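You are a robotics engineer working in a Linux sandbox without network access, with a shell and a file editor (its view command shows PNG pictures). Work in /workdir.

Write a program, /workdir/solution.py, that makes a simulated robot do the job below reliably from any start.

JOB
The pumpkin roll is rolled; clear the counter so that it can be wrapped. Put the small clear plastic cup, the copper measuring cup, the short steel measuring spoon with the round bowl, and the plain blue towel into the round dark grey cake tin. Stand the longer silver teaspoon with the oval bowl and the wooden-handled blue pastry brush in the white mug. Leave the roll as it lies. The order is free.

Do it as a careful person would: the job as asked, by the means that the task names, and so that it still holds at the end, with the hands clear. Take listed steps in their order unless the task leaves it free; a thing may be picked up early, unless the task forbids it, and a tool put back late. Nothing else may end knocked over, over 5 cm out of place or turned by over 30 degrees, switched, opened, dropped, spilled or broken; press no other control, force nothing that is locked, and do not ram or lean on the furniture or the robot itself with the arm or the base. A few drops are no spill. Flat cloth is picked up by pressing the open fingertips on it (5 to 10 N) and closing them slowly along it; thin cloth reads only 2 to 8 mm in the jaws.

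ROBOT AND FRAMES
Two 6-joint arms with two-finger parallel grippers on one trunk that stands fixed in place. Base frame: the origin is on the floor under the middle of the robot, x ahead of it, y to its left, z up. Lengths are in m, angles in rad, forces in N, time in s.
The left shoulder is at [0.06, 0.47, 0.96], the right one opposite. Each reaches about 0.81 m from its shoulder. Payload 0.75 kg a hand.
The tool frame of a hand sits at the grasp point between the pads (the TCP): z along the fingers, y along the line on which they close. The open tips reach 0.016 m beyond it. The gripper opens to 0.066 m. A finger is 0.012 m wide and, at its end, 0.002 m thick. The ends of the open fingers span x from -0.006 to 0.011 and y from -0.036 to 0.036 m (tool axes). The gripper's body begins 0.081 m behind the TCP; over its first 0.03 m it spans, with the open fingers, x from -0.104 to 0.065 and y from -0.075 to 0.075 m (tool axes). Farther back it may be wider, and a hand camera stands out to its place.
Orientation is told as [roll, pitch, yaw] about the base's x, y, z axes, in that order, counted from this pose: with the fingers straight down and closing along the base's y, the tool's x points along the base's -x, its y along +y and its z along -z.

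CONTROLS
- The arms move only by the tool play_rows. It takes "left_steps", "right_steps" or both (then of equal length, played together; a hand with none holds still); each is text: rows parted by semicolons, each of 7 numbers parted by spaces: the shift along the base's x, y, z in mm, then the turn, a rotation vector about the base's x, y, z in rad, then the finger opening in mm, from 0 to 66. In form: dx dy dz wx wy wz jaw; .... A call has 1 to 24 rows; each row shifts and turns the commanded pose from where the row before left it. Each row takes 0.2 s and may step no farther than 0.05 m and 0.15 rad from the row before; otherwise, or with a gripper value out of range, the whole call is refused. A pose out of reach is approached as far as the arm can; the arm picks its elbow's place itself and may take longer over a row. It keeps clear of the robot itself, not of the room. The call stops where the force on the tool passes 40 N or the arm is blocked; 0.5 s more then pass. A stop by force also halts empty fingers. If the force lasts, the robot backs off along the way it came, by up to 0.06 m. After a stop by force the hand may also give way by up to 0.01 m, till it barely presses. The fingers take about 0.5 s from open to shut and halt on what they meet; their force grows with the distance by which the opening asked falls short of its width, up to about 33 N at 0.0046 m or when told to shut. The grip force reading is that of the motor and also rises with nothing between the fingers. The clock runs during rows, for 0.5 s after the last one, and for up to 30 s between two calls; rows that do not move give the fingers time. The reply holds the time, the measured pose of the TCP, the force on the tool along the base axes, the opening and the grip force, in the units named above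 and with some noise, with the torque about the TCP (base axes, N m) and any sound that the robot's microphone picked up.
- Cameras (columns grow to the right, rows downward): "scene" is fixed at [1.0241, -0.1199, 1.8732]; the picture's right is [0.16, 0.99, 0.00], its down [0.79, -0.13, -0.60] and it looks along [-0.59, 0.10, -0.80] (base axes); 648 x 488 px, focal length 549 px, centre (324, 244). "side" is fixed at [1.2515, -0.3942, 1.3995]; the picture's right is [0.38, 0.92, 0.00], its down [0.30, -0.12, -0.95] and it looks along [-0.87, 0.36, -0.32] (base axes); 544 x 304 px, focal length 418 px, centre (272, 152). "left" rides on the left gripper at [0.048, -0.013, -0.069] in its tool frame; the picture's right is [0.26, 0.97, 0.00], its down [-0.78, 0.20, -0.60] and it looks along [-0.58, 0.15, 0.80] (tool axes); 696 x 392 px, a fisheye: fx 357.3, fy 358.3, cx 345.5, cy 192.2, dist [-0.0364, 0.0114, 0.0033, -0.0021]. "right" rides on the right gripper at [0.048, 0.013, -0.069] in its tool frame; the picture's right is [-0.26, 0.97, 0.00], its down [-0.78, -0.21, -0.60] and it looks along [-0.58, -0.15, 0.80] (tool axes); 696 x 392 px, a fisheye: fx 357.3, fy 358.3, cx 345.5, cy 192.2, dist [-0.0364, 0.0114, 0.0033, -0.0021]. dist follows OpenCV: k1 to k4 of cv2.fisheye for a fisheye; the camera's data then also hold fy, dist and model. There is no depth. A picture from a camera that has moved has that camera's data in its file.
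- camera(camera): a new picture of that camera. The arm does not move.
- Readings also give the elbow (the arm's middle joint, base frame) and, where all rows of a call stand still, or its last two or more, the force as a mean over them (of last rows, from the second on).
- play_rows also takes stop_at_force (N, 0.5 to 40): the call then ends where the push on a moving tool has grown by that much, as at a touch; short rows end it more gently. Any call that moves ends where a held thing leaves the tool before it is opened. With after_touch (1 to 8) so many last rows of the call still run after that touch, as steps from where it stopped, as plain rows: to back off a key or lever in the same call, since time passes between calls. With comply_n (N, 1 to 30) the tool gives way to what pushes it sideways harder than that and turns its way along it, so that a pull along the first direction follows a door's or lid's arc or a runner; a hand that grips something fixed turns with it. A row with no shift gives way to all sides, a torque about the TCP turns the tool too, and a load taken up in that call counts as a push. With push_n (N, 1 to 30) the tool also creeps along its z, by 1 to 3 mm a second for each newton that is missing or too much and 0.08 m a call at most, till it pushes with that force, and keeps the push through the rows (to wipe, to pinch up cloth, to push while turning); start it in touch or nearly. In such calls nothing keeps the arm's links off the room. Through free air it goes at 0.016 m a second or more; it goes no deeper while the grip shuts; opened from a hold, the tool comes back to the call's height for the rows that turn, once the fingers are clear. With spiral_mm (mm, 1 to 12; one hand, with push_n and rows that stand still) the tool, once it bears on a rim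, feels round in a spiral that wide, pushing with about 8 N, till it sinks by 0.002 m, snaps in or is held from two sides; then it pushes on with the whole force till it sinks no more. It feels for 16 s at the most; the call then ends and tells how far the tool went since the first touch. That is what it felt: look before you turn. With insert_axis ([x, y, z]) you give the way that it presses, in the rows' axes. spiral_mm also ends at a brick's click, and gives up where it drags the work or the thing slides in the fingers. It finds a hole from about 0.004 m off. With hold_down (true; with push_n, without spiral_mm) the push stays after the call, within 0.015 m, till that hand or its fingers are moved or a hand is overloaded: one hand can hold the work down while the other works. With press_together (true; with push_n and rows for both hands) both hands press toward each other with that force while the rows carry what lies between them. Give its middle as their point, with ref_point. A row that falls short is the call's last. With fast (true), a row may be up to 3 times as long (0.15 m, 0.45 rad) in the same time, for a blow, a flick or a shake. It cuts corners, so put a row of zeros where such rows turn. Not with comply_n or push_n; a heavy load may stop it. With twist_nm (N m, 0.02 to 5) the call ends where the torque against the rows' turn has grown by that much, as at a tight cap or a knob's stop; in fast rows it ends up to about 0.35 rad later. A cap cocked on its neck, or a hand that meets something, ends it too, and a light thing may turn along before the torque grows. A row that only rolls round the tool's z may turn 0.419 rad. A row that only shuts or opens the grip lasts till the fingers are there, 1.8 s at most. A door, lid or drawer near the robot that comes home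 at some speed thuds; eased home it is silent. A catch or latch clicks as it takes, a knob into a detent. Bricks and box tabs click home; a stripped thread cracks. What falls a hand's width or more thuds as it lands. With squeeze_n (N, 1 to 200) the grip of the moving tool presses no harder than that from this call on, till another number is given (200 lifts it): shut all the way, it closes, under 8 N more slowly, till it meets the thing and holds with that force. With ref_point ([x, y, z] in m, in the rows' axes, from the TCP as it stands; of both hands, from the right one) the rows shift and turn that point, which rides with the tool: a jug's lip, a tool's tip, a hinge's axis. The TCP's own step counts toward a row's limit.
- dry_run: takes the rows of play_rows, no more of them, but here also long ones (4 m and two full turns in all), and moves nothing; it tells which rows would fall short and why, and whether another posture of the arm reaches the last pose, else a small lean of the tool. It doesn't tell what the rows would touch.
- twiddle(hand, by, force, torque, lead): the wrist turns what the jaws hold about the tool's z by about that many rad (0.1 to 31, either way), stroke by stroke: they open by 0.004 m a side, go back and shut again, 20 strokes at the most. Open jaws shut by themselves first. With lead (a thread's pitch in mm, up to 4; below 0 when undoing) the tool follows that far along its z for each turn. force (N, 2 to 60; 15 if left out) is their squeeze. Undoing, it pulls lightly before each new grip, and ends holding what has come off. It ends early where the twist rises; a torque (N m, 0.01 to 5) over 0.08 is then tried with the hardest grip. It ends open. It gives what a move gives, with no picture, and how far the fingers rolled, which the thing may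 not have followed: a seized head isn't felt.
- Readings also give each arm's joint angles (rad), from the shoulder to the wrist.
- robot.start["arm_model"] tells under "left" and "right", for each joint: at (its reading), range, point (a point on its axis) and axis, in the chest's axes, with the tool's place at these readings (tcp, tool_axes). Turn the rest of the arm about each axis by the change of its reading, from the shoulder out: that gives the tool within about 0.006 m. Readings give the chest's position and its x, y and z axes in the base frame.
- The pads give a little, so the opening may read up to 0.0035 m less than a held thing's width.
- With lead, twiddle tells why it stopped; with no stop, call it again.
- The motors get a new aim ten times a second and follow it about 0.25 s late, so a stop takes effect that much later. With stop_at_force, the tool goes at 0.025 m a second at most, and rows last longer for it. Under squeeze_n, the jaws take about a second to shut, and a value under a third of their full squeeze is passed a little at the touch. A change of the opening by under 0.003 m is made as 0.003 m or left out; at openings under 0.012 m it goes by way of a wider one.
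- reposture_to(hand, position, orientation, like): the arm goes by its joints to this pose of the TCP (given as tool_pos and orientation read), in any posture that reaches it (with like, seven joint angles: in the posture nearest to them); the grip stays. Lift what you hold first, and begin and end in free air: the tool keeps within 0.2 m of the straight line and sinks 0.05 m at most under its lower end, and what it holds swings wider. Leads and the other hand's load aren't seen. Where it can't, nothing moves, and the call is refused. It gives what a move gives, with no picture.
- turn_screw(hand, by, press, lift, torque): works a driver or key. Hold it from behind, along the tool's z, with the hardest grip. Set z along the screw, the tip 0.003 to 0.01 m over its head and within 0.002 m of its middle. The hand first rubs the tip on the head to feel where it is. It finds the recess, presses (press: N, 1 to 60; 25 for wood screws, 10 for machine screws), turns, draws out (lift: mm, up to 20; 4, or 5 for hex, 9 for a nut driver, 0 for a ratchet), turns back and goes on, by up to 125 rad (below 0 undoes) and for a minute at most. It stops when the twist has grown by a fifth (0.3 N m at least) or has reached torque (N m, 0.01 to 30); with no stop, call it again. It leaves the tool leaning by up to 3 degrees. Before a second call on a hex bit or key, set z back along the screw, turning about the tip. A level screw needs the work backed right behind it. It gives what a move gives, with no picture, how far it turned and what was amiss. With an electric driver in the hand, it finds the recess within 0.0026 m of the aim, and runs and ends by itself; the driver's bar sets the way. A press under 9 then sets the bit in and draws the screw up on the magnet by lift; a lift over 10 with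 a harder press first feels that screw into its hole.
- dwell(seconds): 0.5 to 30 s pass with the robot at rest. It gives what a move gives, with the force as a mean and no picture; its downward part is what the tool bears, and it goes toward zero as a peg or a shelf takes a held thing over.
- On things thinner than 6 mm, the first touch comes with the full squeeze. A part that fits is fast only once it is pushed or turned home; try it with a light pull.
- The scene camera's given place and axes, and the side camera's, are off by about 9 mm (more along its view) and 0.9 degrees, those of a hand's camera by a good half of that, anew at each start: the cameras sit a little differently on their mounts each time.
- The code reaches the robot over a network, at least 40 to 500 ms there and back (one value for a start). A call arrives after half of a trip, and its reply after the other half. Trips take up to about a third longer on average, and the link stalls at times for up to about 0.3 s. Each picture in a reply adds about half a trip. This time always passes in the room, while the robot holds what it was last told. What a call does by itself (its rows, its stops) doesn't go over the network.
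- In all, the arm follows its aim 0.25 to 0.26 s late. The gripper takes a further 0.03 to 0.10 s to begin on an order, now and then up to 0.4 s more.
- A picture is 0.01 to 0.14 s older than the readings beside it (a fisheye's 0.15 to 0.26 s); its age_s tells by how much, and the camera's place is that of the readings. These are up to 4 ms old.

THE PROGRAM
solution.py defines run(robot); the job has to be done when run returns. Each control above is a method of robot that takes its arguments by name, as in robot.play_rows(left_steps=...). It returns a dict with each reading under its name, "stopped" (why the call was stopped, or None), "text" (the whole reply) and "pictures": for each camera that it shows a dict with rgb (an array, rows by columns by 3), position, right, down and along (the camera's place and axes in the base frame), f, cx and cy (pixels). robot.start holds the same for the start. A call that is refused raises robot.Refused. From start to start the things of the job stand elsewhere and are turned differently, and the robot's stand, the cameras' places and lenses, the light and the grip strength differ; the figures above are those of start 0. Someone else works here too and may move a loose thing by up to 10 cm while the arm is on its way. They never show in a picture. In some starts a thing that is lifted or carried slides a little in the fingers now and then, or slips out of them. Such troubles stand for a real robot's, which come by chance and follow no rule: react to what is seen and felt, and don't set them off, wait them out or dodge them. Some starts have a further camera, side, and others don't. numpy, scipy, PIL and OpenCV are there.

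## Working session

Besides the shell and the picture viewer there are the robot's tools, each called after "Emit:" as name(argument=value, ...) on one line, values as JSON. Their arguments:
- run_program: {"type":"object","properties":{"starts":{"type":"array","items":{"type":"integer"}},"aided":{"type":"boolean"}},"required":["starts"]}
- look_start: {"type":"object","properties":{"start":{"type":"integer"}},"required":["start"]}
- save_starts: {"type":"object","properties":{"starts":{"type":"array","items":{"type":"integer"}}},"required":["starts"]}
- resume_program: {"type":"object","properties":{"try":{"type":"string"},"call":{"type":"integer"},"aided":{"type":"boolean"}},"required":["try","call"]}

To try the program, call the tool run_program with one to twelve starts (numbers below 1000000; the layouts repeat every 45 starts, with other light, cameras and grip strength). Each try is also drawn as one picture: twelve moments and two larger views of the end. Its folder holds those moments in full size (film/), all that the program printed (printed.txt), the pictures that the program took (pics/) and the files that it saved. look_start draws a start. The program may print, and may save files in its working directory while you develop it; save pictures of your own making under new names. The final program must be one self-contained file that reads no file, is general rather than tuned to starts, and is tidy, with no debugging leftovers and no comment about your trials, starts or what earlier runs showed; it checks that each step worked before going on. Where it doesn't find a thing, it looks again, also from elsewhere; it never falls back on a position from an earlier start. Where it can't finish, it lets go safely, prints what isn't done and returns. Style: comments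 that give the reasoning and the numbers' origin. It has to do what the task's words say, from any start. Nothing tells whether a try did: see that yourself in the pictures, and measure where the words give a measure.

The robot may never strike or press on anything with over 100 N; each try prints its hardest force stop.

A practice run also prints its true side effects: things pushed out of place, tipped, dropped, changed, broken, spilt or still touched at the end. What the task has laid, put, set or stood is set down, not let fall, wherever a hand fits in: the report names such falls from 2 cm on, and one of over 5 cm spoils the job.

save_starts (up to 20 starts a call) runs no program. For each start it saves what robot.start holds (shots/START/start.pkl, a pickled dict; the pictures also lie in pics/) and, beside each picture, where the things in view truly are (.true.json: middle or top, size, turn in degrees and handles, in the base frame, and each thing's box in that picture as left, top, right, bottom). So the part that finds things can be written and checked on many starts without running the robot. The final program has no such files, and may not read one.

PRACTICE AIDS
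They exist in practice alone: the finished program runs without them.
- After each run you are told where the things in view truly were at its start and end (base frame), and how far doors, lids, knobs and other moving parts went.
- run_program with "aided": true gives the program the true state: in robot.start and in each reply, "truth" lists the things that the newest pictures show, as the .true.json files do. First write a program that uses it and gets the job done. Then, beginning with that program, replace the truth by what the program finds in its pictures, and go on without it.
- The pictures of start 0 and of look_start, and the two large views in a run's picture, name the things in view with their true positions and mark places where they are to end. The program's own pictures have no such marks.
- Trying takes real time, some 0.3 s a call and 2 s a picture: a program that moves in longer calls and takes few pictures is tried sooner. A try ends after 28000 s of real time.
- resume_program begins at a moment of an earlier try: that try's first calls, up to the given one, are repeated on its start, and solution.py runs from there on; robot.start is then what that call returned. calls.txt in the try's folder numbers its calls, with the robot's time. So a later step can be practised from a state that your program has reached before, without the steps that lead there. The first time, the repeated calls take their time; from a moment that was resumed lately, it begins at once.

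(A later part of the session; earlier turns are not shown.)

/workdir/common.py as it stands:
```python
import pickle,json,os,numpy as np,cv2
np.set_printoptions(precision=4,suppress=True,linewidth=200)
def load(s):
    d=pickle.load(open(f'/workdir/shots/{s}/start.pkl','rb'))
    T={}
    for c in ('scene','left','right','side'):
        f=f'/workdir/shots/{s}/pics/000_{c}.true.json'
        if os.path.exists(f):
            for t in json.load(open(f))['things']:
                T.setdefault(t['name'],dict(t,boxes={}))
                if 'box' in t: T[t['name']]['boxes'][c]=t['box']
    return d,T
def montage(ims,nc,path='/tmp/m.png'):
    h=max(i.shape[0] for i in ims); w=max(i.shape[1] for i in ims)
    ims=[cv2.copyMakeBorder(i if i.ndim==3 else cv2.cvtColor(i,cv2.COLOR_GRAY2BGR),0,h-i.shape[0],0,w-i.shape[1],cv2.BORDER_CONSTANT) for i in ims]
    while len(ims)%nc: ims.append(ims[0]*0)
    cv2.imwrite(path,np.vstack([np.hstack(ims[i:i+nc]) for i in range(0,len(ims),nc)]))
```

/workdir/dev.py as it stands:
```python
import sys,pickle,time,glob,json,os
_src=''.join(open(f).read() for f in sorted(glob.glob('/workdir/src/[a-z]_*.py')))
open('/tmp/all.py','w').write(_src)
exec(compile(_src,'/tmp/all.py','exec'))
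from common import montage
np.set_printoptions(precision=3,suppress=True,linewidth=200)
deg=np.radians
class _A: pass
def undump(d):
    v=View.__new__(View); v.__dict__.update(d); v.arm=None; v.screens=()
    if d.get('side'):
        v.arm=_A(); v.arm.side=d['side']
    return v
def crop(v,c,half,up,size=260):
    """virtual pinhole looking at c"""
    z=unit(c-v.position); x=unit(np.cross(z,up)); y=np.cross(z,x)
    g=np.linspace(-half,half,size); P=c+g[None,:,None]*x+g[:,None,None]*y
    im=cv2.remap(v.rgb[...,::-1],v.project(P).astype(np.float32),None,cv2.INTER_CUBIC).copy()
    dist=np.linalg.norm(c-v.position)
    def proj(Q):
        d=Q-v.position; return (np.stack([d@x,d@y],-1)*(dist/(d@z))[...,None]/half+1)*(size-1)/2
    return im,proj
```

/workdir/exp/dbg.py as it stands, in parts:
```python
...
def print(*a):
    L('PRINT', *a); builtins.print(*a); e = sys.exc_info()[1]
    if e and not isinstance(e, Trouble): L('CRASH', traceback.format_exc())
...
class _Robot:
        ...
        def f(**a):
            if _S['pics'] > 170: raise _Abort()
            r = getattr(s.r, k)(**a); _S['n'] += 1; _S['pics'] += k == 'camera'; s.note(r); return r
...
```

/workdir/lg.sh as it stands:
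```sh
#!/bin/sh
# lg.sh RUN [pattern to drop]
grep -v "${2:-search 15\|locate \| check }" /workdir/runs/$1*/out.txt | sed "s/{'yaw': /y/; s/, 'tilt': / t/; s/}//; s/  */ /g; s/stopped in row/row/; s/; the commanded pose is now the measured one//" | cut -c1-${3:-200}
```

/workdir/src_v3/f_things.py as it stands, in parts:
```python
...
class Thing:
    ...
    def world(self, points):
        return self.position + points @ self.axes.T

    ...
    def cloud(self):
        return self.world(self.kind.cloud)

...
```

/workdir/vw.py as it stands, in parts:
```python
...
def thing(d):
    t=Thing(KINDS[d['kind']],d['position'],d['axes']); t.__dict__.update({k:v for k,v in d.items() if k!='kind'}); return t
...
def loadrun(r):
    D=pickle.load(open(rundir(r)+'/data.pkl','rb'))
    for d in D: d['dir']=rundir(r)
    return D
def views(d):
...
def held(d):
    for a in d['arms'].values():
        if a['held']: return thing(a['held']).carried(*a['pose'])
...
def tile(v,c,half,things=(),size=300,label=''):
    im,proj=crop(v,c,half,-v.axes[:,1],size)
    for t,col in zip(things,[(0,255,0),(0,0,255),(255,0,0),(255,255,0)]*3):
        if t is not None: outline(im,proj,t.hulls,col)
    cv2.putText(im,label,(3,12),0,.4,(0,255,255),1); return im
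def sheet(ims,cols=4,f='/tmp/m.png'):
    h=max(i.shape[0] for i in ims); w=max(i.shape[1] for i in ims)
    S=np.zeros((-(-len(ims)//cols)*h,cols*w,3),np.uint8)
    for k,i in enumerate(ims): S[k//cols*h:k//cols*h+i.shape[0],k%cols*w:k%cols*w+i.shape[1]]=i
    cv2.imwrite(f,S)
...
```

Emit:
run_program(starts=[3,4,5,8,11,12], aided=true)

```text
start 3: the program ran to its end; ended at 531 s after 284 calls; force stops 0; side effects: none; picture: runs/022_start3/film.png
truly, at the start (base frame, m): small clear cup middle [0.545, 0.117, 0.936], turned 132.0 degrees; cake tin middle [0.455, 0.3, 0.947], turned 90.0 degrees; copper measuring cup middle [0.568, 0.079, 0.925], turned 78.0 degrees; steel measuring spoon middle [0.45, 0.134, 0.917], turned 90.0 degrees; plain tea towel middle [0.469, 0.51, 0.912], its own corners [[0.571, 0.429, 0.91], [0.572, 0.435, 0.912], [0.564, 0.433, 0.914], [0.562, 0.431, 0.916]], 26% lying open; teaspoon middle [0.359, 0.113, 0.917], turned -112.0 degrees; mug middle [0.572, -0.135, 0.957], turned -143.0 degrees; pastry brush middle [0.38, 0.01, 0.916], turned 180.0 degrees; dial middle [0.51, -0.31, 0.958], turned to 0.0 degrees (shut 0.0, open 355.0); stand mixer speed dial middle [0.575, -0.667, 1.198], turned to 0.0 degrees (shut 0.0, open 120.0); kitchen timer middle [0.51, -0.31, 0.927], turned 100.0 degrees; kitchen scale middle [0.59, -0.46, 0.919], turned 90.0 degrees; left sink cover middle [0.57, 0.307, 0.903], turned 90.0 degrees; stand mixer head middle [0.649, -0.74, 1.196], turned to -0.0 degrees (shut 0.0, open 50.0); kitchen scale tare button middle [0.676, -0.405, 0.929], slid to -0.0 (shut 0.0, open 0.002)
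truly, at the end (base frame, m): small clear cup middle [0.453, 0.222, 0.931], turned 44.0 degrees; cake tin middle [0.455, 0.3, 0.947], turned 90.0 degrees; copper measuring cup middle [0.496, 0.322, 0.929], turned 159.0 degrees; steel measuring spoon middle [0.435, 0.295, 0.917], turned -26.0 degrees; plain tea towel middle [0.459, 0.29, 0.938], its own corners [[0.385, 0.285, 0.917], [0.386, 0.234, 0.915], [0.385, 0.24, 0.917], [0.381, 0.243, 0.919]], 11% lying open; teaspoon middle [0.571, -0.104, 0.983], turned -53.0 degrees; mug middle [0.572, -0.135, 0.957], turned -143.0 degrees; pastry brush middle [0.557, -0.13, 1.004], turned -174.0 degrees; dial middle [0.51, -0.31, 0.958], turned to 0.0 degrees (shut 0.0, open 355.0); kitchen timer middle [0.51, -0.31, 0.927], turned 100.0 degrees; stand mixer speed dial middle [0.575, -0.667, 1.198], turned to 0.0 degrees (shut 0.0, open 120.0); pumpkin roll middle [0.48, 0.681, 0.945]; kitchen scale middle [0.59, -0.46, 0.919], turned 90.0 degrees; left sink cover middle [0.57, 0.307, 0.903], turned 90.0 degrees; right sink cover middle [0.57, 0.603, 0.903], turned 90.0 degrees
truly, parts that move: dial turns from 0 (shut) to 355 (open) degrees: 0 at the start, 0 to 0 on the way, 0 at the end; stand mixer speed dial turns from 0 (shut) to 120 (open) degrees: 0 at the start, 0 to 0 on the way, 0 at the end; stand mixer head turns from 0 (shut) to 50 (open) degrees: -0 at the start, -0 to -0 on the way, -0 at the end; kitchen scale tare button slides from 0 (shut) to 2 (open) mm: -0 at the start, -0 to -0 on the way, -0 at the end; oven dial turns from 0 (shut) to 240 (open) degrees: -0 at the start, -0 to -0 on the way, -0 at the end; tap lever turns from 0 (shut) to 55 (open) degrees: 0 at the start, 0 to 0 on the way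, 0 at the end
no longer in its place: copper cup
The counter is cleared.

start 4: the program ran to its end; ended at 509 s after 263 calls; force stops 0; side effects: none; picture: runs/022_start4/film.png
truly, at the start (base frame, m): small clear cup middle [0.545, 0.167, 0.936], turned 132.0 degrees; cake tin middle [0.455, 0.35, 0.947], turned 90.0 degrees; copper measuring cup middle [0.568, 0.129, 0.925], turned 78.0 degrees; steel measuring spoon middle [0.45, 0.184, 0.917], turned 90.0 degrees; plain tea towel middle [0.469, 0.56, 0.912], its own corners [[0.571, 0.479, 0.91], [0.572, 0.485, 0.912], [0.564, 0.483, 0.914], [0.562, 0.481, 0.916]], 26% lying open; teaspoon middle [0.35, 0.13, 0.917], turned -180.0 degrees; mug middle [0.578, -0.095, 0.957], turned -95.0 degrees; pastry brush middle [0.435, 0.028, 0.916], turned -15.0 degrees; stand mixer speed dial middle [0.575, -0.617, 1.198], turned to 0.0 degrees (shut 0.0, open 120.0); dial middle [0.51, -0.26, 0.958], turned to 0.0 degrees (shut 0.0, open 355.0); kitchen timer middle [0.51, -0.26, 0.927], turned 100.0 degrees; kitchen scale middle [0.59, -0.41, 0.919], turned 90.0 degrees; stand mixer head middle [0.649, -0.69, 1.196], turned to -0.0 degrees (shut 0.0, open 50.0); stand mixer middle [0.66, -0.69, 1.022], turned 90.0 degrees; left sink cover middle [0.57, 0.357, 0.903], turned 90.0 degrees
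truly, at the end (base frame, m): small clear cup middle [0.5, 0.327, 0.94], turned 109.0 degrees; cake tin middle [0.455, 0.35, 0.947], turned 90.0 degrees; copper measuring cup middle [0.45, 0.4, 0.929], turned -137.0 degrees; steel measuring spoon middle [0.422, 0.314, 0.921], turned -40.0 degrees; plain tea towel middle [0.453, 0.355, 0.941], its own corners [[0.474, 0.305, 0.934], [0.544, 0.341, 0.915], [0.548, 0.357, 0.917], [0.55, 0.356, 0.921]], 12% lying open; teaspoon middle [0.576, -0.053, 0.981], turned -146.0 degrees; mug middle [0.578, -0.095, 0.957], turned -95.0 degrees; pastry brush middle [0.575, -0.058, 1.02], turned -62.0 degrees; dial middle [0.51, -0.26, 0.958], turned to 0.0 degrees (shut 0.0, open 355.0); kitchen timer middle [0.51, -0.26, 0.927], turned 100.0 degrees; stand mixer speed dial middle [0.575, -0.617, 1.198], turned to 0.0 degrees (shut 0.0, open 120.0); kitchen scale middle [0.59, -0.41, 0.919], turned 90.0 degrees; left sink cover middle [0.57, 0.357, 0.903], turned 90.0 degrees; pumpkin roll middle [0.48, 0.731, 0.945]; right sink cover middle [0.57, 0.653, 0.903], turned 90.0 degrees
truly, parts that move: stand mixer speed dial turns from 0 (shut) to 120 (open) degrees: 0 at the start, 0 to 0 on the way, 0 at the end; dial turns from 0 (shut) to 355 (open) degrees: 0 at the start, 0 to 0 on the way, 0 at the end; stand mixer head turns from 0 (shut) to 50 (open) degrees: -0 at the start, -0 to -0 on the way, -0 at the end; kitchen scale tare button slides from 0 (shut) to 2 (open) mm: -0 at the start, -0 to -0 on the way, -0 at the end
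the left arm stopped: stopped in row 4 (left hand): the held thing left the tool; the commanded pose is now the measured one
The counter is cleared.

start 5: the program ran to its end; ended at 464 s after 250 calls; force stops 0; side effects: none; picture: runs/022_start5/film.png
truly, at the start (base frame, m): small clear cup middle [0.545, 0.067, 0.936], turned 132.0 degrees; cake tin middle [0.455, 0.25, 0.947], turned 90.0 degrees; copper measuring cup middle [0.568, 0.029, 0.925], turned 78.0 degrees; steel measuring spoon middle [0.45, 0.084, 0.917], turned 90.0 degrees; plain tea towel middle [0.469, 0.46, 0.912], its own corners [[0.571, 0.379, 0.91], [0.572, 0.385, 0.912], [0.564, 0.383, 0.914], [0.562, 0.381, 0.916]], 26% lying open; teaspoon middle [0.353, 0.056, 0.917], turned 41.0 degrees; mug middle [0.555, -0.172, 0.957], turned -9.0 degrees; pastry brush middle [0.38, -0.04, 0.916], turned 180.0 degrees; dial middle [0.51, -0.36, 0.958], turned to 0.0 degrees (shut 0.0, open 355.0); kitchen timer middle [0.51, -0.36, 0.927], turned 100.0 degrees; stand mixer speed dial middle [0.575, -0.717, 1.198], turned to 0.0 degrees (shut 0.0, open 120.0); kitchen scale middle [0.59, -0.51, 0.919], turned 90.0 degrees; kitchen scale tare button middle [0.676, -0.455, 0.929], slid to -0.0 (shut 0.0, open 0.002); left sink cover middle [0.57, 0.257, 0.903], turned 90.0 degrees
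truly, at the end (base frame, m): small clear cup middle [0.517, 0.211, 0.934], turned -179.0 degrees; cake tin middle [0.455, 0.25, 0.947], turned 90.0 degrees; copper measuring cup middle [0.468, 0.293, 0.929], turned -155.0 degrees; steel measuring spoon middle [0.434, 0.237, 0.917], turned 21.0 degrees; plain tea towel middle [0.451, 0.237, 0.933], its own corners [[0.467, 0.156, 0.915], [0.474, 0.159, 0.915], [0.497, 0.165, 0.914], [0.503, 0.168, 0.937]], 13% lying open; teaspoon middle [0.55, -0.165, 0.975], turned -117.0 degrees; mug middle [0.555, -0.172, 0.957], turned -9.0 degrees; pastry brush middle [0.545, -0.197, 1.005], turned -62.0 degrees; dial middle [0.51, -0.36, 0.958], turned to 0.0 degrees (shut 0.0, open 355.0); kitchen timer middle [0.51, -0.36, 0.927], turned 100.0 degrees; pumpkin roll middle [0.48, 0.631, 0.945]; right sink cover middle [0.57, 0.553, 0.903], turned 90.0 degrees; kitchen scale middle [0.59, -0.51, 0.919], turned 90.0 degrees; left sink cover middle [0.57, 0.257, 0.903], turned 90.0 degrees; stand mixer speed dial middle [0.575, -0.717, 1.198], turned to 0.0 degrees (shut 0.0, open 120.0)
truly, parts that move: dial turns from 0 (shut) to 355 (open) degrees: 0 at the start, 0 to 0 on the way, 0 at the end; stand mixer speed dial turns from 0 (shut) to 120 (open) degrees: 0 at the start, 0 to 0 on the way, 0 at the end; kitchen scale tare button slides from 0 (shut) to 2 (open) mm: -0 at the start, -0 to -0 on the way, -0 at the end
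The counter is cleared.

start 8: the program ran to its end; ended at 604 s after 318 calls; force stops 0; side effects: none; picture: runs/022_start8/film.png
truly, at the start (base frame, m): small clear cup middle [0.545, 0.117, 0.936], turned 132.0 degrees; cake tin middle [0.455, 0.3, 0.947], turned 90.0 degrees; copper measuring cup middle [0.568, 0.079, 0.925], turned 78.0 degrees; steel measuring spoon middle [0.45, 0.134, 0.917], turned 90.0 degrees; plain tea towel middle [0.469, 0.51, 0.912], its own corners [[0.571, 0.429, 0.91], [0.572, 0.435, 0.912], [0.564, 0.433, 0.914], [0.562, 0.431, 0.916]], 26% lying open; teaspoon middle [0.345, 0.086, 0.917], turned -34.0 degrees; mug middle [0.56, -0.154, 0.957], turned -139.0 degrees; pastry brush middle [0.47, -0.024, 0.916], turned 176.0 degrees; dial middle [0.51, -0.31, 0.958], turned to 0.0 degrees (shut 0.0, open 355.0); stand mixer speed dial middle [0.575, -0.667, 1.198], turned to 0.0 degrees (shut 0.0, open 120.0); kitchen timer middle [0.51, -0.31, 0.927], turned 100.0 degrees; kitchen scale middle [0.59, -0.46, 0.919], turned 90.0 degrees; left sink cover middle [0.57, 0.307, 0.903], turned 90.0 degrees; stand mixer head middle [0.649, -0.74, 1.196], turned to -0.0 degrees (shut 0.0, open 50.0); kitchen scale tare button middle [0.676, -0.405, 0.929], slid to -0.0 (shut 0.0, open 0.002)
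truly, at the end (base frame, m): small clear cup middle [0.525, 0.28, 0.934], turned -164.0 degrees; cake tin middle [0.455, 0.3, 0.947], turned 90.0 degrees; copper measuring cup middle [0.45, 0.341, 0.929], turned -126.0 degrees; steel measuring spoon middle [0.458, 0.262, 0.917], turned -87.0 degrees; plain tea towel middle [0.449, 0.293, 0.943], its own corners [[0.482, 0.355, 0.943], [0.478, 0.347, 0.943], [0.464, 0.346, 0.945], [0.375, 0.326, 0.915]], 13% lying open; teaspoon middle [0.572, -0.124, 0.98], turned -97.0 degrees; mug middle [0.56, -0.154, 0.957], turned -139.0 degrees; pastry brush middle [0.543, -0.141, 1.005], turned 164.0 degrees; dial middle [0.51, -0.31, 0.958], turned to 0.0 degrees (shut 0.0, open 355.0); kitchen timer middle [0.51, -0.31, 0.927], turned 100.0 degrees; pumpkin roll middle [0.48, 0.681, 0.945]; kitchen scale middle [0.59, -0.46, 0.919], turned 90.0 degrees; left sink cover middle [0.57, 0.307, 0.903], turned 90.0 degrees; right sink cover middle [0.57, 0.603, 0.903], turned 90.0 degrees; kitchen scale tare button middle [0.676, -0.405, 0.929], slid to -0.0 (shut 0.0, open 0.002)
truly, parts that move: dial turns from 0 (shut) to 355 (open) degrees: 0 at the start, 0 to 0 on the way, 0 at the end; stand mixer speed dial turns from 0 (shut) to 120 (open) degrees: 0 at the start, 0 to 0 on the way, 0 at the end; stand mixer head turns from 0 (shut) to 50 (open) degrees: -0 at the start, -0 to -0 on the way, -0 at the end; kitchen scale tare button slides from 0 (shut) to 2 (open) mm: -0 at the start, -0 to -0 on the way, -0 at the end
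the left arm stopped: stopped in row 7 (left hand): the held thing left the tool; the commanded pose is now the measured one
no longer in its place: copper cup
the left arm stopped: stopped in row 5 (left hand): the held thing left the tool; the commanded pose is now the measured one
the left arm stopped: stopped in row 6 (left hand): the held thing left the tool; the commanded pose is now the measured one
The counter is cleared.

start 11: the program ran to its end; ended at 591 s after 281 calls; force stops 0; side effects: none; picture: runs/022_start11/film.png
truly, at the start (base frame, m): small clear cup middle [0.595, 0.167, 0.936], turned 132.0 degrees; cake tin middle [0.505, 0.35, 0.947], turned 90.0 degrees; copper measuring cup middle [0.618, 0.129, 0.925], turned 78.0 degrees; steel measuring spoon middle [0.5, 0.184, 0.917], turned 90.0 degrees; plain tea towel middle [0.519, 0.56, 0.912], its own corners [[0.621, 0.479, 0.91], [0.622, 0.485, 0.912], [0.614, 0.483, 0.914], [0.612, 0.481, 0.916]], 26% lying open; teaspoon middle [0.395, 0.168, 0.917], turned -144.0 degrees; mug middle [0.6, -0.135, 0.957], turned -131.0 degrees; pastry brush middle [0.461, 0.055, 0.916], turned 16.0 degrees; stand mixer speed dial middle [0.625, -0.617, 1.198], turned to 0.0 degrees (shut 0.0, open 120.0); dial middle [0.56, -0.26, 0.958], turned to 0.0 degrees (shut 0.0, open 355.0); kitchen timer middle [0.56, -0.26, 0.927], turned 100.0 degrees; kitchen scale middle [0.64, -0.41, 0.919], turned 90.0 degrees
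truly, at the end (base frame, m): small clear cup middle [0.582, 0.368, 0.939], turned -161.0 degrees; cake tin middle [0.505, 0.35, 0.947], turned 90.0 degrees; copper measuring cup middle [0.492, 0.301, 0.929], turned 18.0 degrees; steel measuring spoon middle [0.48, 0.383, 0.917], turned 18.0 degrees; plain tea towel middle [0.513, 0.339, 0.94], its own corners [[0.536, 0.368, 0.914], [0.531, 0.368, 0.916], [0.534, 0.382, 0.918], [0.474, 0.342, 0.915]], 12% lying open; teaspoon middle [0.603, -0.141, 0.982], turned 76.0 degrees; mug middle [0.6, -0.135, 0.957], turned -131.0 degrees; pastry brush middle [0.581, -0.122, 1.008], turned 8.0 degrees; dial middle [0.56, -0.26, 0.958], turned to 0.0 degrees (shut 0.0, open 355.0); kitchen timer middle [0.56, -0.26, 0.927], turned 100.0 degrees; stand mixer speed dial middle [0.625, -0.617, 1.198], turned to 0.0 degrees (shut 0.0, open 120.0); left sink cover middle [0.62, 0.357, 0.903], turned 90.0 degrees; kitchen scale middle [0.64, -0.41, 0.919], turned 90.0 degrees; pumpkin roll middle [0.53, 0.731, 0.945]
truly, parts that move: stand mixer speed dial turns from 0 (shut) to 120 (open) degrees: 0 at the start, 0 to 0 on the way, 0 at the end; dial turns from 0 (shut) to 355 (open) degrees: 0 at the start, 0 to 0 on the way, 0 at the end; kitchen scale tare button slides from 0 (shut) to 2 (open) mm: -0 at the start, -0 to -0 on the way, -0 at the end
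The counter is cleared.

start 12: the program ran to its end; ended at 634 s after 320 calls; force stops 0; side effects: mug tipped; mug was pushed out of place; picture: runs/022_start12/film.png
truly, at the start (base frame, m): small clear cup middle [0.595, 0.117, 0.936], turned 132.0 degrees; cake tin middle [0.505, 0.3, 0.947], turned 90.0 degrees; copper measuring cup middle [0.618, 0.079, 0.925], turned 78.0 degrees; steel measuring spoon middle [0.5, 0.134, 0.917], turned 90.0 degrees; plain tea towel middle [0.519, 0.51, 0.912], its own corners [[0.621, 0.429, 0.91], [0.622, 0.435, 0.912], [0.614, 0.433, 0.914], [0.612, 0.431, 0.916]], 26% lying open; teaspoon middle [0.4, 0.08, 0.917], turned -180.0 degrees; mug middle [0.644, -0.109, 0.957], turned -98.0 degrees; pastry brush middle [0.461, 0.02, 0.916], turned 173.0 degrees; dial middle [0.56, -0.31, 0.958], turned to 0.0 degrees (shut 0.0, open 355.0); stand mixer speed dial middle [0.625, -0.667, 1.198], turned to 0.0 degrees (shut 0.0, open 120.0); kitchen timer middle [0.56, -0.31, 0.927], turned 100.0 degrees; kitchen scale middle [0.64, -0.46, 0.919], turned 90.0 degrees
truly, at the end (base frame, m): small clear cup middle [0.574, 0.273, 0.939], turned 162.0 degrees; cake tin middle [0.505, 0.3, 0.947], turned 90.0 degrees; copper measuring cup middle [0.514, 0.345, 0.929], turned -152.0 degrees; steel measuring spoon middle [0.49, 0.265, 0.921], turned -102.0 degrees; plain tea towel middle [0.507, 0.303, 0.942], its own corners [[0.552, 0.368, 0.922], [0.551, 0.359, 0.927], [0.504, 0.353, 0.944], [0.48, 0.347, 0.917]], 12% lying open; teaspoon middle [0.677, -0.252, 0.921], turned 94.0 degrees; mug middle [0.68, -0.219, 0.941], turned -3.0 degrees; pastry brush middle [0.659, -0.283, 0.92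], turned -86.0 degrees; dial middle [0.56, -0.31, 0.958], turned to 0.0 degrees (shut 0.0, open 355.0); kitchen timer middle [0.56, -0.31, 0.927], turned 100.0 degrees; pumpkin roll middle [0.53, 0.681, 0.945]; stand mixer speed dial middle [0.625, -0.667, 1.198], turned to 0.0 degrees (shut 0.0, open 120.0); kitchen scale middle [0.64, -0.46, 0.919], turned 90.0 degrees; left sink cover middle [0.62, 0.307, 0.903], turned 90.0 degrees
truly, parts that move: dial turns from 0 (shut) to 355 (open) degrees: 0 at the start, 0 to 0 on the way, 0 at the end; stand mixer speed dial turns from 0 (shut) to 120 (open) degrees: 0 at the start, 0 to 0 on the way, 0 at the end; kitchen scale tare button slides from 0 (shut) to 2 (open) mm: -0 at the start, -0 to -0 on the way, -0 at the end
the mug was not found
The counter is cleared.
```

View /workdir/runs/022_start12/film.png

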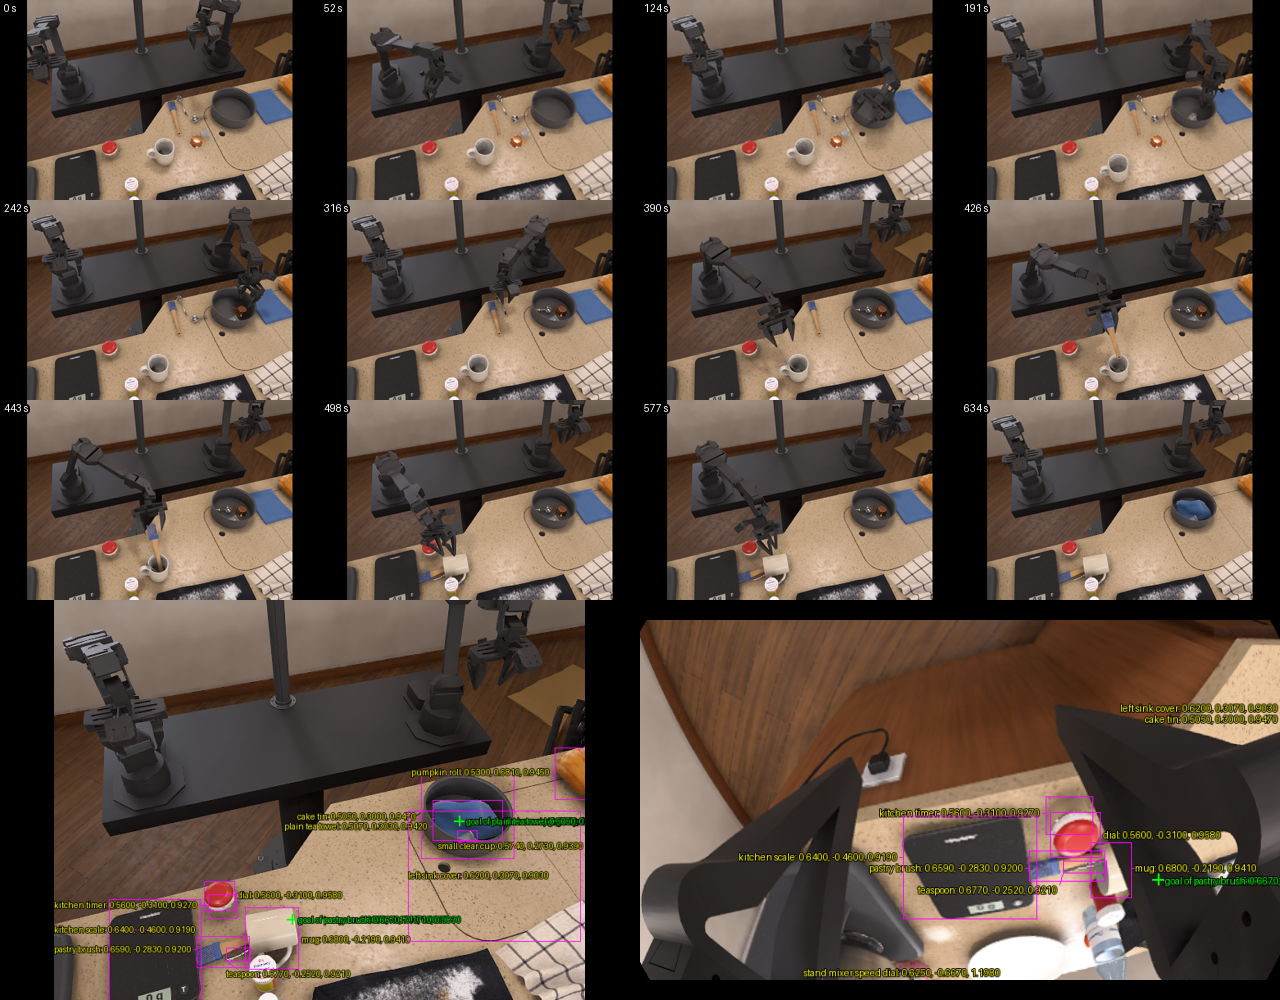

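```bash
cd /workdir && ./lg.sh 022_start12 'xxxx' 200 | sed -n '/=== stow teaspoon/,$p' | tail -75
```

```text
[152 300s] direct inf None 0s
[154 306s] relay 4.0 ('left', 'tilt 15 roll 0 cost 0.6 open 27', 'teaspoon [394.8 199.4 914.5] yaw -97 rest 0') 2s
[159 315s] check 2 cake :0.36/0.33/1 mug:0.40/0.43/0 pastr:0.41/0.43/6 teasp:0.21/0.26/4
[161 319s] reach miss [-0.3 -1.9 0.3] turn [-0.3 -0.1 0. ] F [ 7.7 -12.4 14.7]
[162 320s] shut opening 7.0 grip 22.6
[163 323s] lifted opening 7.0
[165 327s] check 1 cake :0.36/0.33/1 mug:0.40/0.43/0 pastr:0.36/0.35/4
[167 331s] reach miss [ 0.5 -0.3 -0.9] turn [0.3 0.2 0.1] F [ 2.8 -1.6 6. ]
[167 331s] let go at opening 7.0
[169 334s] === stow teaspoon
[169 334s] locate teaspoon
[177 347s] search 3 teaspoon [394.3 196.4 914.5] yaw 263 rest 0 sc 0.58 seen 2.06 ['0.28', '0.17'] TRUE@177 [381. 150. 917.] y83.0 t5 1s
[177 347s] check 3 cake :0.45/0.51/1 mug:0.40/0.43/1 pastr:0.42/1.12/2 teasp:0.59/2.06/0
[177 347s] direct 2.4 ('right', 'tilt 34 roll 0 cost 1.1 open 27', 'x 0.100', 'drop', 'tilt 79 roll 8 cost 1.3 open 23') 0s
[184 364s] check 2 cake :0.36/0.33/1 mug:0.40/0.43/0 pastr:0.37/0.35/4 teasp:0.38/0.95/2
[186 368s] reach miss [-0.9 0.2 1.5] turn [0.1 0.1 0.1] F [2.1 2.1 8.1]
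[187 370s] shut opening 8.1 grip 23.1
[188 372s] lifted opening 8.1
[188 372s] drop tilt 66 roll 22 cost 1.2 open 23 [ 683.7 -168.8 1040.4] lean 24 end 1
[190 377s] check 1 cake :0.36/0.33/1 mug:0.40/0.43/0 pastr:0.36/0.35/4
[190 377s] drop tilt 67 roll 22 cost 1.2 open 23 [ 684.5 -169.1 1040.3] lean 24 end 1
[192 379s] in hand teaspoon [ 702.8 -155.6 1052.4] sc 0.46 seen 0.39 shift [-1.8 -0. -2.5] turn [ 0. 2.6 -0. ] TRUE@192 [ 688. -168. 1092.] y58.0 t99 0s
[194 384s] reach miss [-0.1 -0.2 0.9] turn [ 0.2 -0.1 0.1] F [1.8 1.1 6.1]
[194 384s] let go at opening 8.1
[198 390s] standing teaspoon [ 692.4 -147.6 939.5] sc 0.21 seen 0.37 az 8 foot -24 [ 715. -144.9 975.5] TRUE@198 [ 709. -155. 980.] y78.0 t81 0s
[198 390s] === stow pastry brush
[198 390s] locate pastry brush
[205 400s] search 3 pastry brush [392.5 28. 915.5] yaw 352 rest 0 sc 0.52 seen 1.96 [] TRUE@205 [461. 20. 916.] y173.0 t0 0s
[205 400s] check 3 cake :0.36/0.33/1 mug:0.31/0.72/0 pastr:0.51/2.00/2
[205 400s] direct 7.1 ('right', 'tilt 44 roll 0 cost 1.4 open 44', 'x 0.055', 'drop', 'tilt 66 roll -9 cost 5.6 open 40') 1s
[210 407s] check 2 cake :0.36/0.33/1 mug:0.37/0.43/0 pastr:0.38/0.53/3
[212 412s] reach miss [-1.2 0.3 2.9] turn [ 0.1 -0.2 0.3] F [-1.9 0.2 6.7]
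[213 413s] shut opening 21.3 grip 22.6
[214 415s] lifted opening 21.3
[214 415s] drop tilt 67 roll -10 cost 5.4 open 40 [ 661. -139.6 1037.1] lean 23 end -1
[217 423s] check 1 cake :0.36/0.33/1 mug:0.37/0.43/1
[217 423s] drop tilt 67 roll -9 cost 5.6 open 40 [ 659.5 -136.5 1037.2] lean 23 end -1
[219 426s] in hand pastry brush [ 657.7 -154.4 1197.1] sc 0.32 seen 0.16 shift [17.5 0. 21.3] turn [-0. -6.9 -0. ] TRUE@219 [ 655. -139. 1120.] y-164.0 t112 0s
[219 426s] drop tilt 73 roll -9 cost 5.8 open 40 [ 641.4 -136. 1027.7] lean 23 end -1
[221 428s] in hand pastry brush [ 644.7 -160.5 1199.9] sc 0.30 seen 0.16 shift [ 7. 0. 10.2] turn [-0. -4.3 0. ] TRUE@221 [ 639. -143. 1120.] y-167.0 t118 0s
[221 428s] drop tilt 74 roll -12 cost 5.7 open 40 [ 638.3 -129. 1025.7] lean 21 end -1
[223 430s] in hand pastry brush [ 630.9 -151.7 1193.8] sc 0.26 seen 0.26 shift [-1.7 -0. -7.4] turn [-0. 2.6 0. ] TRUE@223 [ 637. -134. 1114.] y-172.0 t119 0s
[223 430s] drop tilt 74 roll -11 cost 5.9 open 40 [ 640.5 -131.1 1022.7] lean 23 end -1
[225 433s] in hand pastry brush [ 629.2 -154.1 1193.1] sc 0.27 seen 0.20 shift [-0. -0. -1.1] turn [-0. 0.9 -0. ] TRUE@225 [ 636. -137. 1113.] y-170.0 t119 0s
[227 437s] reach miss [-1. 1.2 6.7] turn [-0.1 -0.7 0.3] F [-10.1 -9.8 6.2]
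[227 437s] let go at opening 21.3
[231 443s] standing pastry brush [ 749.2 -183.2 1088.3] sc 0.25 seen 0.42 az 317 foot 0 [ 735. -170.7 1035.3] TRUE@231 [ 661. -129. 1022.] y-179.0 t137 0s
[231 443s] === audit
[234 450s] search 1 measuring spoon [ 724.5 -454. 917. ] yaw 319 rest 1 sc 0.25 seen 0.09 ['0.17', '0.16'] TRUE@234 [491. 265. 921.] y-102.0 t0 0s
[234 450s] search 1 copper cup [198. 760. 925.] yaw 341 rest 0 sc 0.18 seen 0.21 ['0.17', '0.16'] TRUE@234 [514. 345. 929.] y-152.0 t180 1s
[234 450s] search 1 teaspoon [ 721.5 -458.5 915.5] yaw 274 rest 1 sc 0.23 seen 0.07 ['0.19', '0.15'] TRUE@234 [ 703. -147. 976.] y48.0 t60 1s
[234 450s] search 1 clear cup [ 731. -255.5 929.6] yaw 186 rest 4 sc 0.31 seen 0.43 ['0.30', '0.24'] TRUE@234 [574. 276. 938.] y173.0 t79 1s
[234 450s] search 1 pastry brush [ 549. -194.5 915.5] yaw 25 rest 0 sc 0.33 seen 0.26 ['0.12', '0.11'] TRUE@234 [ 671. -164. 1020.] y-139.0 t42 1s
[241 464s] search 3 [] TRUE@241 [ 675. -276. 941.] y-94.0 t15 0s
[241 464s] === towel
[247 478s] towel (array([536.4, 512.1, 910. ]), 290.0) [0.519, 0.51, 0.912]
[247 478s] check 2 cake :0.34/0.33/1 mug:0.01/0.39/8
[247 478s] search 2 mug [ 692.5 -230. 957.5] yaw 130 rest 0 sc 0.18 seen 0.40 ['0.13', '0.08'] TRUE@247 [ 680. -219. 941.] y-3.0 t89 0s
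[247 478s] locate mug
[250 486s] search 1 mug [ 692.5 -230.5 957.5] yaw 206 rest 0 sc 0.18 seen 0.40 ['0.12', '0.11'] TRUE@250 [ 680. -219. 941.] y-3.0 t89 1s
[257 498s] search 3 mug [ 771.5 -246. 957.5] yaw 341 rest 0 sc 0.14 seen 0.31 ['0.10', '0.06'] TRUE@257 [ 680. -219. 941.] y-3.0 t89 1s
[264 509s] search 3 mug [ 659. -228. 957.5] yaw 318 rest 0 sc 0.13 seen 1.95 ['0.08', '0.04'] TRUE@264 [ 680. -219. 941.] y-3.0 t89 1s
[288 564s] search 7 mug [ 692.5 -230.5 957.5] yaw 212 rest 0 sc 0.18 seen 0.65 ['0.11', '0.10'] TRUE@288 [ 680. -219. 941.] y-3.0 t89 1s
[295 576s] search 3 mug [ 656.5 -220. 957.5] yaw 55 rest 0 sc 0.13 seen 1.81 ['0.12', '0.08'] TRUE@295 [ 680. -219. 941.] y-3.0 t89 1s
[295 576s] PRINT the mug was not found
[295 576s] take the towel left tilt 0 roll 0 cost 0.2 open 66 [536.1 512.1 936. ]
[301 590s] check 2 cake :0.39/0.90/3
[301 590s] towel lies True
[307 609s] lower the towel into the tin left tilt 14 roll -14 cost 0.7 open 35 [514.1 298.9 970.1]
[310 616s] check 1 cake :0.29/0.25/3
[312 622s] reach miss [-1. 0.7 0.1] turn [ 0.1 0.1 -0.2] F [ 2. -2. 7.6]
[312 622s] let go at opening 4.6
[319 630s] towel (array([471.9, 308.7, 985. ]), 92.28) [0.507, 0.303, 0.942]
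[320 634s] PRINT The counter is cleared.
[320 634s] done cpu 74
```

```bash
cd /workdir && cat > t_x.py <<'E'
from vw import *
D=loadrun(sys.argv[1]); ims=[]
for d in D:
    if d['tag'] in('held','standing') and d['fit']['kind']==sys.argv[2]:
        h=held(d); f=thing(d['fit']); tr=d['truth'].get(sys.argv[2])
        c=lambda t: (t.world(np.array([[t.kind.span[0],0,.005],[t.kind.span[1],0,.005]]))*1000).round()
        print(d['n'],d['tag'],'exp',None if h is None else (c(h).mean(0),c(h).tolist()),'fit',c(f).mean(0),c(f).tolist(),'true',{k:v for k,v in tr.items() if k not in('name','box')})
        for v in views(d): ims.append(tile(v,f.cloud.mean(0),.16,[f,h],400,label='%s %d %s'%(d['tag'],d['n'],v.side)))
sheet(ims,3)
E
python t_x.py 022_start12 'pastry brush'
```

```text
219 held exp (array([ 661. , -142. , 1119.5]), [[622.0, -154.0, 1214.0], [700.0, -130.0, 1025.0]]) fit [ 678.5 -144.5 1124.5] [[651.0, -158.0, 1223.0], [706.0, -131.0, 1026.0]] true {'centre': [0.655, -0.139, 1.12], 'size': [0.206, 0.036, 0.011], 'yaw': -164.0, 'tilt': 112, 'foot_top_z': [1.02, 1.219], 'handles': [[0.671, -0.135, 1.084]], 'n': 219}
221 held exp (array([ 662., -149., 1126.]), [[624.0, -163.0, 1221.0], [700.0, -135.0, 1031.0]]) fit [ 668.  -149.5 1128.5] [[637.0, -164.0, 1226.0], [699.0, -135.0, 1031.0]] true {'centre': [0.639, -0.143, 1.12], 'size': [0.206, 0.036, 0.011], 'yaw': -167.0, 'tilt': 118, 'foot_top_z': [1.025, 1.215], 'handles': [[0.658, -0.139, 1.086]], 'n': 221}
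223 held exp (array([ 665. , -143.5, 1123. ]), [[630.0, -157.0, 1219.0], [700.0, -130.0, 1027.0]]) fit [ 660.5 -142.5 1124.5] [[621.0, -155.0, 1219.0], [700.0, -130.0, 1030.0]] true {'centre': [0.637, -0.134, 1.114], 'size': [0.206, 0.036, 0.011], 'yaw': -172.0, 'tilt': 119, 'foot_top_z': [1.02, 1.208], 'handles': [[0.657, -0.131, 1.081]], 'n': 223}
225 held exp (array([ 659.5, -144.5, 1123.5]), [[620.0, -158.0, 1218.0], [699.0, -131.0, 1029.0]]) fit [ 659.5 -145.  1124. ] [[619.0, -158.0, 1218.0], [700.0, -132.0, 1030.0]] true {'centre': [0.636, -0.137, 1.113], 'size': [0.206, 0.036, 0.011], 'yaw': -170.0, 'tilt': 119, 'foot_top_z': [1.019, 1.207], 'handles': [[0.657, -0.134, 1.081]], 'n': 225}
231 standing exp None fit [ 730. -166. 1017.] [[756.0, -190.0, 1114.0], [704.0, -142.0, 920.0]] true {'centre': [0.661, -0.129, 1.022], 'size': [0.206, 0.036, 0.011], 'yaw': -179.0, 'tilt': 137, 'foot_top_z': [0.946, 1.097], 'handles': [[0.69, -0.128, 0.996]], 'n': 231}
```

View /tmp/m.png

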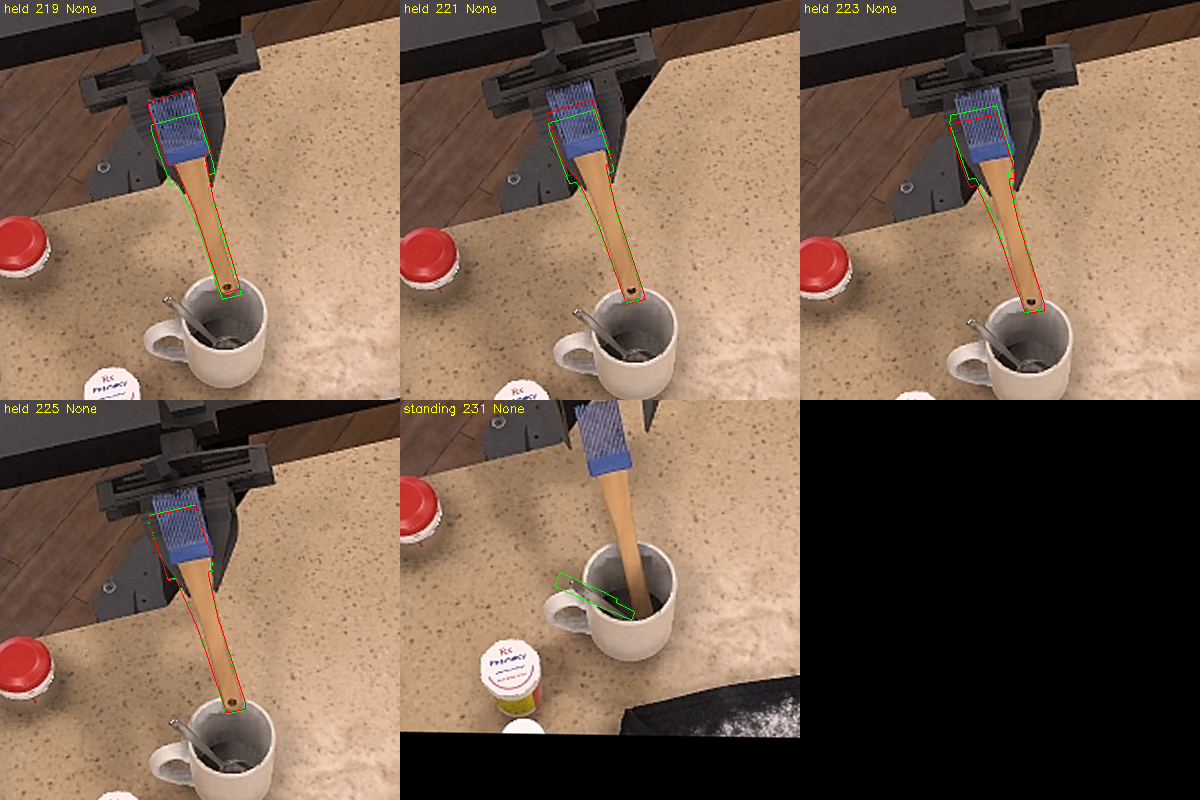

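```bash
cd /workdir && python t_cups.py 22 cup spoon brush | grep -v "^.*clear.*letgo 4" | grep "copper\|STOP"; cat t_hd.py; cat dev.py
```

```text
022_start11 copper cu rest 0 l tilt 39 roll 0 miss [-0.4  0.5  2.8] shut 55.4 lift 55.0 letgo 54.2 
022_start12 copper cu rest 0 l tilt 46 roll -4 miss [1.  1.1 3.1] shut 53.2 lift 52.6 letgo 52.6 
022_start3 copper cu rest 0 l tilt 48 roll -1 miss [-0.4  0.4  2.4] shut 54.4 lift 54.4 letgo 54.4 
022_start4 copper cu rest 0 l tilt 36 roll 2 miss [1.9 0.4 3.4] shut 54.5 lift None letgo 30.5 STOP stopped in row 4 (left hand): the held t
022_start4 copper cu rest 0 l tilt 38 roll 0 miss [2.6 1.1 3.2] shut 54.7 lift 54.7 letgo 54.7 
022_start5 copper cu rest 0 l tilt 40 roll -1 miss [0.2 0.2 2.8] shut 54.6 lift 54.6 letgo 54.6 
022_start8 copper cu rest 0 l tilt 37 roll -1 miss [-2.  -1.   2.5] shut 54.2 lift None letgo 24.1 STOP stopped in row 7 (left hand): the held t
022_start8 copper cu rest 0 l tilt 21 roll 3 miss [-0.7  0.8  2.2] shut 53.8 lift None letgo 20.4 STOP stopped in row 5 (left hand): the held t
022_start8 copper cu rest 0 l tilt 24 roll -2 miss [0.7 0.  2.5] shut 54.3 lift None letgo 25.8 STOP stopped in row 6 (left hand): the held t
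022_start8 copper cu rest 0 l tilt 30 roll -1 miss [ 0.9 -0.4  2.4] shut 55.2 lift 54.7 letgo 54.6 
from vw import *
import time
def pic(d,n): return cv2.imread(sorted((f for f in glob.glob(d['dir']+'/pics/*.png') if '/000_' not in f),key=lambda f:int(f.split('/')[-1].split('_')[0]))[n-1])[...,::-1].copy()
def chviews(d):
    out=[]
    for v in views(d):
        b=copy.copy(v); b.rgb=pic(d,v.before); out.append(changes(b,v,thing(d['things']['mug'])))
    return out
if __name__=='__main__':
  for r in '017_start2 017_start6 017_start7 017_start9 018_start10 018_start19 018_start29 019_start15 019_start34 019_start35 019_start36'.split():
    for d in loadrun(r):
        if d['tag']=='held':
            a=[a for a in d['arms'].values() if a['held']][0]; h=thing(a['held']); tcp,axes=a['pose']; V=chviews(d); f=thing(d['fit']); o='%s %s %d'%(r[4:],h.kind.name[:4],len(V)); t0=time.time()
            for s in 0,.03,-.04,.07:
                g=fit_held(h.shifted(h.axes[:,0]*s),tcp,axes,V); o+=' | %.2f/%.1f err %d'%(g.score,g.seen,1000*np.linalg.norm(g.cloud-f.cloud,axis=1).max())
            print(o,'%.1fs'%((time.time()-t0)/4),flush=True)
import sys,pickle,time,glob,json,os
_src=''.join(open(f).read() for f in sorted(glob.glob('/workdir/src/[a-z]_*.py')))
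open('/tmp/all.py','w').write(_src)
exec(compile(_src,'/tmp/all.py','exec'))
from common import montage
np.set_printoptions(precision=3,suppress=True,linewidth=200)
deg=np.radians
class _A: pass
def undump(d):
    v=View.__new__(View); v.__dict__.update(d); v.arm=None; v.screens=()
    if d.get('side'):
        v.arm=_A(); v.arm.side=d['side']
    return v
def crop(v,c,half,up,size=260):
    """virtual pinhole looking at c"""
    z=unit(c-v.position); x=unit(np.cross(z,up)); y=np.cross(z,x)
    g=np.linspace(-half,half,size); P=c+g[None,:,None]*x+g[:,None,None]*y
    im=cv2.remap(v.rgb[...,::-1],v.project(P).astype(np.float32),None,cv2.INTER_CUBIC).copy()
    dist=np.linalg.norm(c-v.position)
    def proj(Q):
        d=Q-v.position; return (np.stack([d@x,d@y],-1)*(dist/(d@z))[...,None]/half+1)*(size-1)/2
    return im,proj
```

```bash
cd /workdir && ./lg.sh 022_start8 'locate \| check ' 200 | sed -n '/=== stow copper/,/=== stow meas/p' | head -40; sed -n '84,100p' runs/022_start8/calls.txt | cut -c1-150; ls exp
```

```text
[ 79 166s] === stow copper cup
[ 86 177s] search 3 copper cup [564.5 64.5 925. ] yaw 77 rest 0 sc 0.63 seen 2.19 [] TRUE@86 [568. 79. 925.] y78.0 t180 0s
[ 86 177s] direct 4.1 ('left', 'tilt 37 roll -1 cost 1.7 open 66', 'x 0.000', 'drop', 'tilt 33 roll -1 cost 2.4 open 66') 1s
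[ 94 191s] reach miss [-2. -1. 2.5] turn [ 0.1 0.3 -0.2] F [-19. 13.8 2.5]
[ 95 192s] shut opening 54.2 grip 10.8
[ 96 195s] STOPPED row 7 (left hand): the held thing left the tool time: 194.9 left_tool_pos: [0.5551, 0.0892, 0.9772] left_orientation: [-0.045, -0.629, -0.896] left_force: [1.5, -0.8, 1.0] left_ft_t
[ 96 195s] PRINT the left arm stopped: row 7 (left hand): the held thing left the tool
[ 96 195s] let go at opening 24.1
[ 97 196s] === stow copper cup
[100 201s] search 1 copper cup [569.5 66.5 925. ] yaw 93 rest 0 sc 0.50 seen 0.43 ['0.12', '0.10'] TRUE@100 [571. 81. 925.] y94.0 t180 1s
[107 211s] search 3 copper cup [569.5 66.5 925. ] yaw 93 rest 0 sc 0.66 seen 2.19 [] TRUE@107 [571. 81. 925.] y94.0 t180 1s
[107 211s] direct 4.3 ('left', 'tilt 34 roll 0 cost 1.7 open 66', 'x 0.000', 'drop', 'tilt 28 roll 0 cost 2.6 open 66') 2s
[113 225s] search 2 copper cup [504.5 69.5 925. ] yaw 184 rest 0 sc 0.22 seen 0.09 [] TRUE@113 [508. 86. 925.] y88.0 t180 0s
[113 225s] PRINT no longer in its place: copper cup
[113 225s] === stow copper cup
[115 229s] search 1 copper cup [506. 71. 925.] yaw 88 rest 0 sc 0.48 seen 0.42 ['0.28', '0.12'] TRUE@115 [508. 86. 925.] y88.0 t180 1s
[122 242s] search 3 copper cup [506. 71.5 925. ] yaw 88 rest 0 sc 0.66 seen 1.89 [] TRUE@122 [508. 86. 925.] y88.0 t180 0s
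[122 242s] direct 4.1 ('left', 'tilt 21 roll 3 cost 1.6 open 66', 'x 0.000', 'drop', 'tilt 19 roll 3 cost 2.4 open 66') 2s
[130 258s] reach miss [-0.7 0.8 2.2] turn [ 0. 0.3 -0.6] F [ 9.3 -8.5 15.9]
[131 260s] shut opening 53.8 grip 11.9
[132 262s] STOPPED row 5 (left hand): the held thing left the tool time: 261.9 left_tool_pos: [0.5056, 0.0736, 0.9772] left_orientation: [0.058, -0.363, -1.07] left_force: [11.8, -10.3, 5.1] left_ft_t
[132 262s] PRINT the left arm stopped: row 5 (left hand): the held thing left the tool
[132 262s] let go at opening 20.4
[133 263s] === stow copper cup
[136 268s] search 1 copper cup [511. 76.5 932.5] yaw 210 rest 2 sc 0.44 seen 0.43 ['0.28', '0.12'] TRUE@136 [510. 87. 925.] y94.0 t180 1s
[144 284s] search 3 copper cup [508. 73. 925.] yaw 93 rest 0 sc 0.69 seen 2.16 [] TRUE@144 [510. 87. 925.] y94.0 t180 0s
[144 284s] direct 3.8 ('left', 'tilt 24 roll -2 cost 1.4 open 66', 'x 0.000', 'drop', 'tilt 22 roll -2 cost 2.3 open 66') 1s
[152 299s] reach miss [0.7 0. 2.5] turn [-0. -0.3 0.1] F [ 7.6 -6.1 14.5]
[153 301s] shut opening 54.3 grip 9.9
[154 303s] STOPPED row 6 (left hand): the held thing left the tool time: 303.0 left_tool_pos: [0.5121, 0.079, 0.9766] left_orientation: [-0.059, -0.415, -0.609] left_force: [2.9, -2.2, 1.1] left_ft_to
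[154 303s] PRINT the left arm stopped: row 6 (left hand): the held thing left the tool
[154 303s] let go at opening 25.8
[155 304s] === stow copper cup
[158 309s] search 1 copper cup [509. 71.5 925. ] yaw 88 rest 0 sc 0.47 seen 0.42 ['0.28', '0.12'] TRUE@158 [511. 86. 925.] y90.0 t180 1s
[165 320s] search 3 copper cup [510. 71.5 925. ] yaw 88 rest 0 sc 0.61 seen 2.18 [] TRUE@165 [511. 86. 925.] y90.0 t180 1s
[165 320s] direct 3.9 ('left', 'tilt 30 roll -1 cost 1.4 open 66', 'x 0.000', 'drop', 'tilt 27 roll 0 cost 2.4 open 66') 1s
[172 334s] reach miss [ 0.9 -0.4 2.4] turn [ 0.2 0.2 -0. ] F [ 6.2 -4.6 12. ]
[173 335s] shut opening 55.2 grip 10.2
[174 337s] lifted opening 54.7
[174 337s] drop tilt 29 roll -1 cost 2.3 open 66 [455. 346.4 935.1] lean 89 end -1
84 176.9 s dwell
85 177.0 s camera
86 177.1 s camera
87 179.6 s play_rows
88 182.8 s play_rows
89 185.8 s play_rows
90 187.2 s dwell
91 187.2 s camera
92 187.3 s camera
93 189.6 s play_rows
94 191.1 s play_rows
95 192.5 s play_rows
96 194.9 s play_rows
97 196.1 s play_rows
98 196.9 s reposture_to
99 200.7 s play_rows
100 200.8 s camera
dbg.py
e1.py
e2.py
e3.py
e4.py
e5.py
e6.py
e7.py
e8.py
e9.py
kin.py
lib0.py
```

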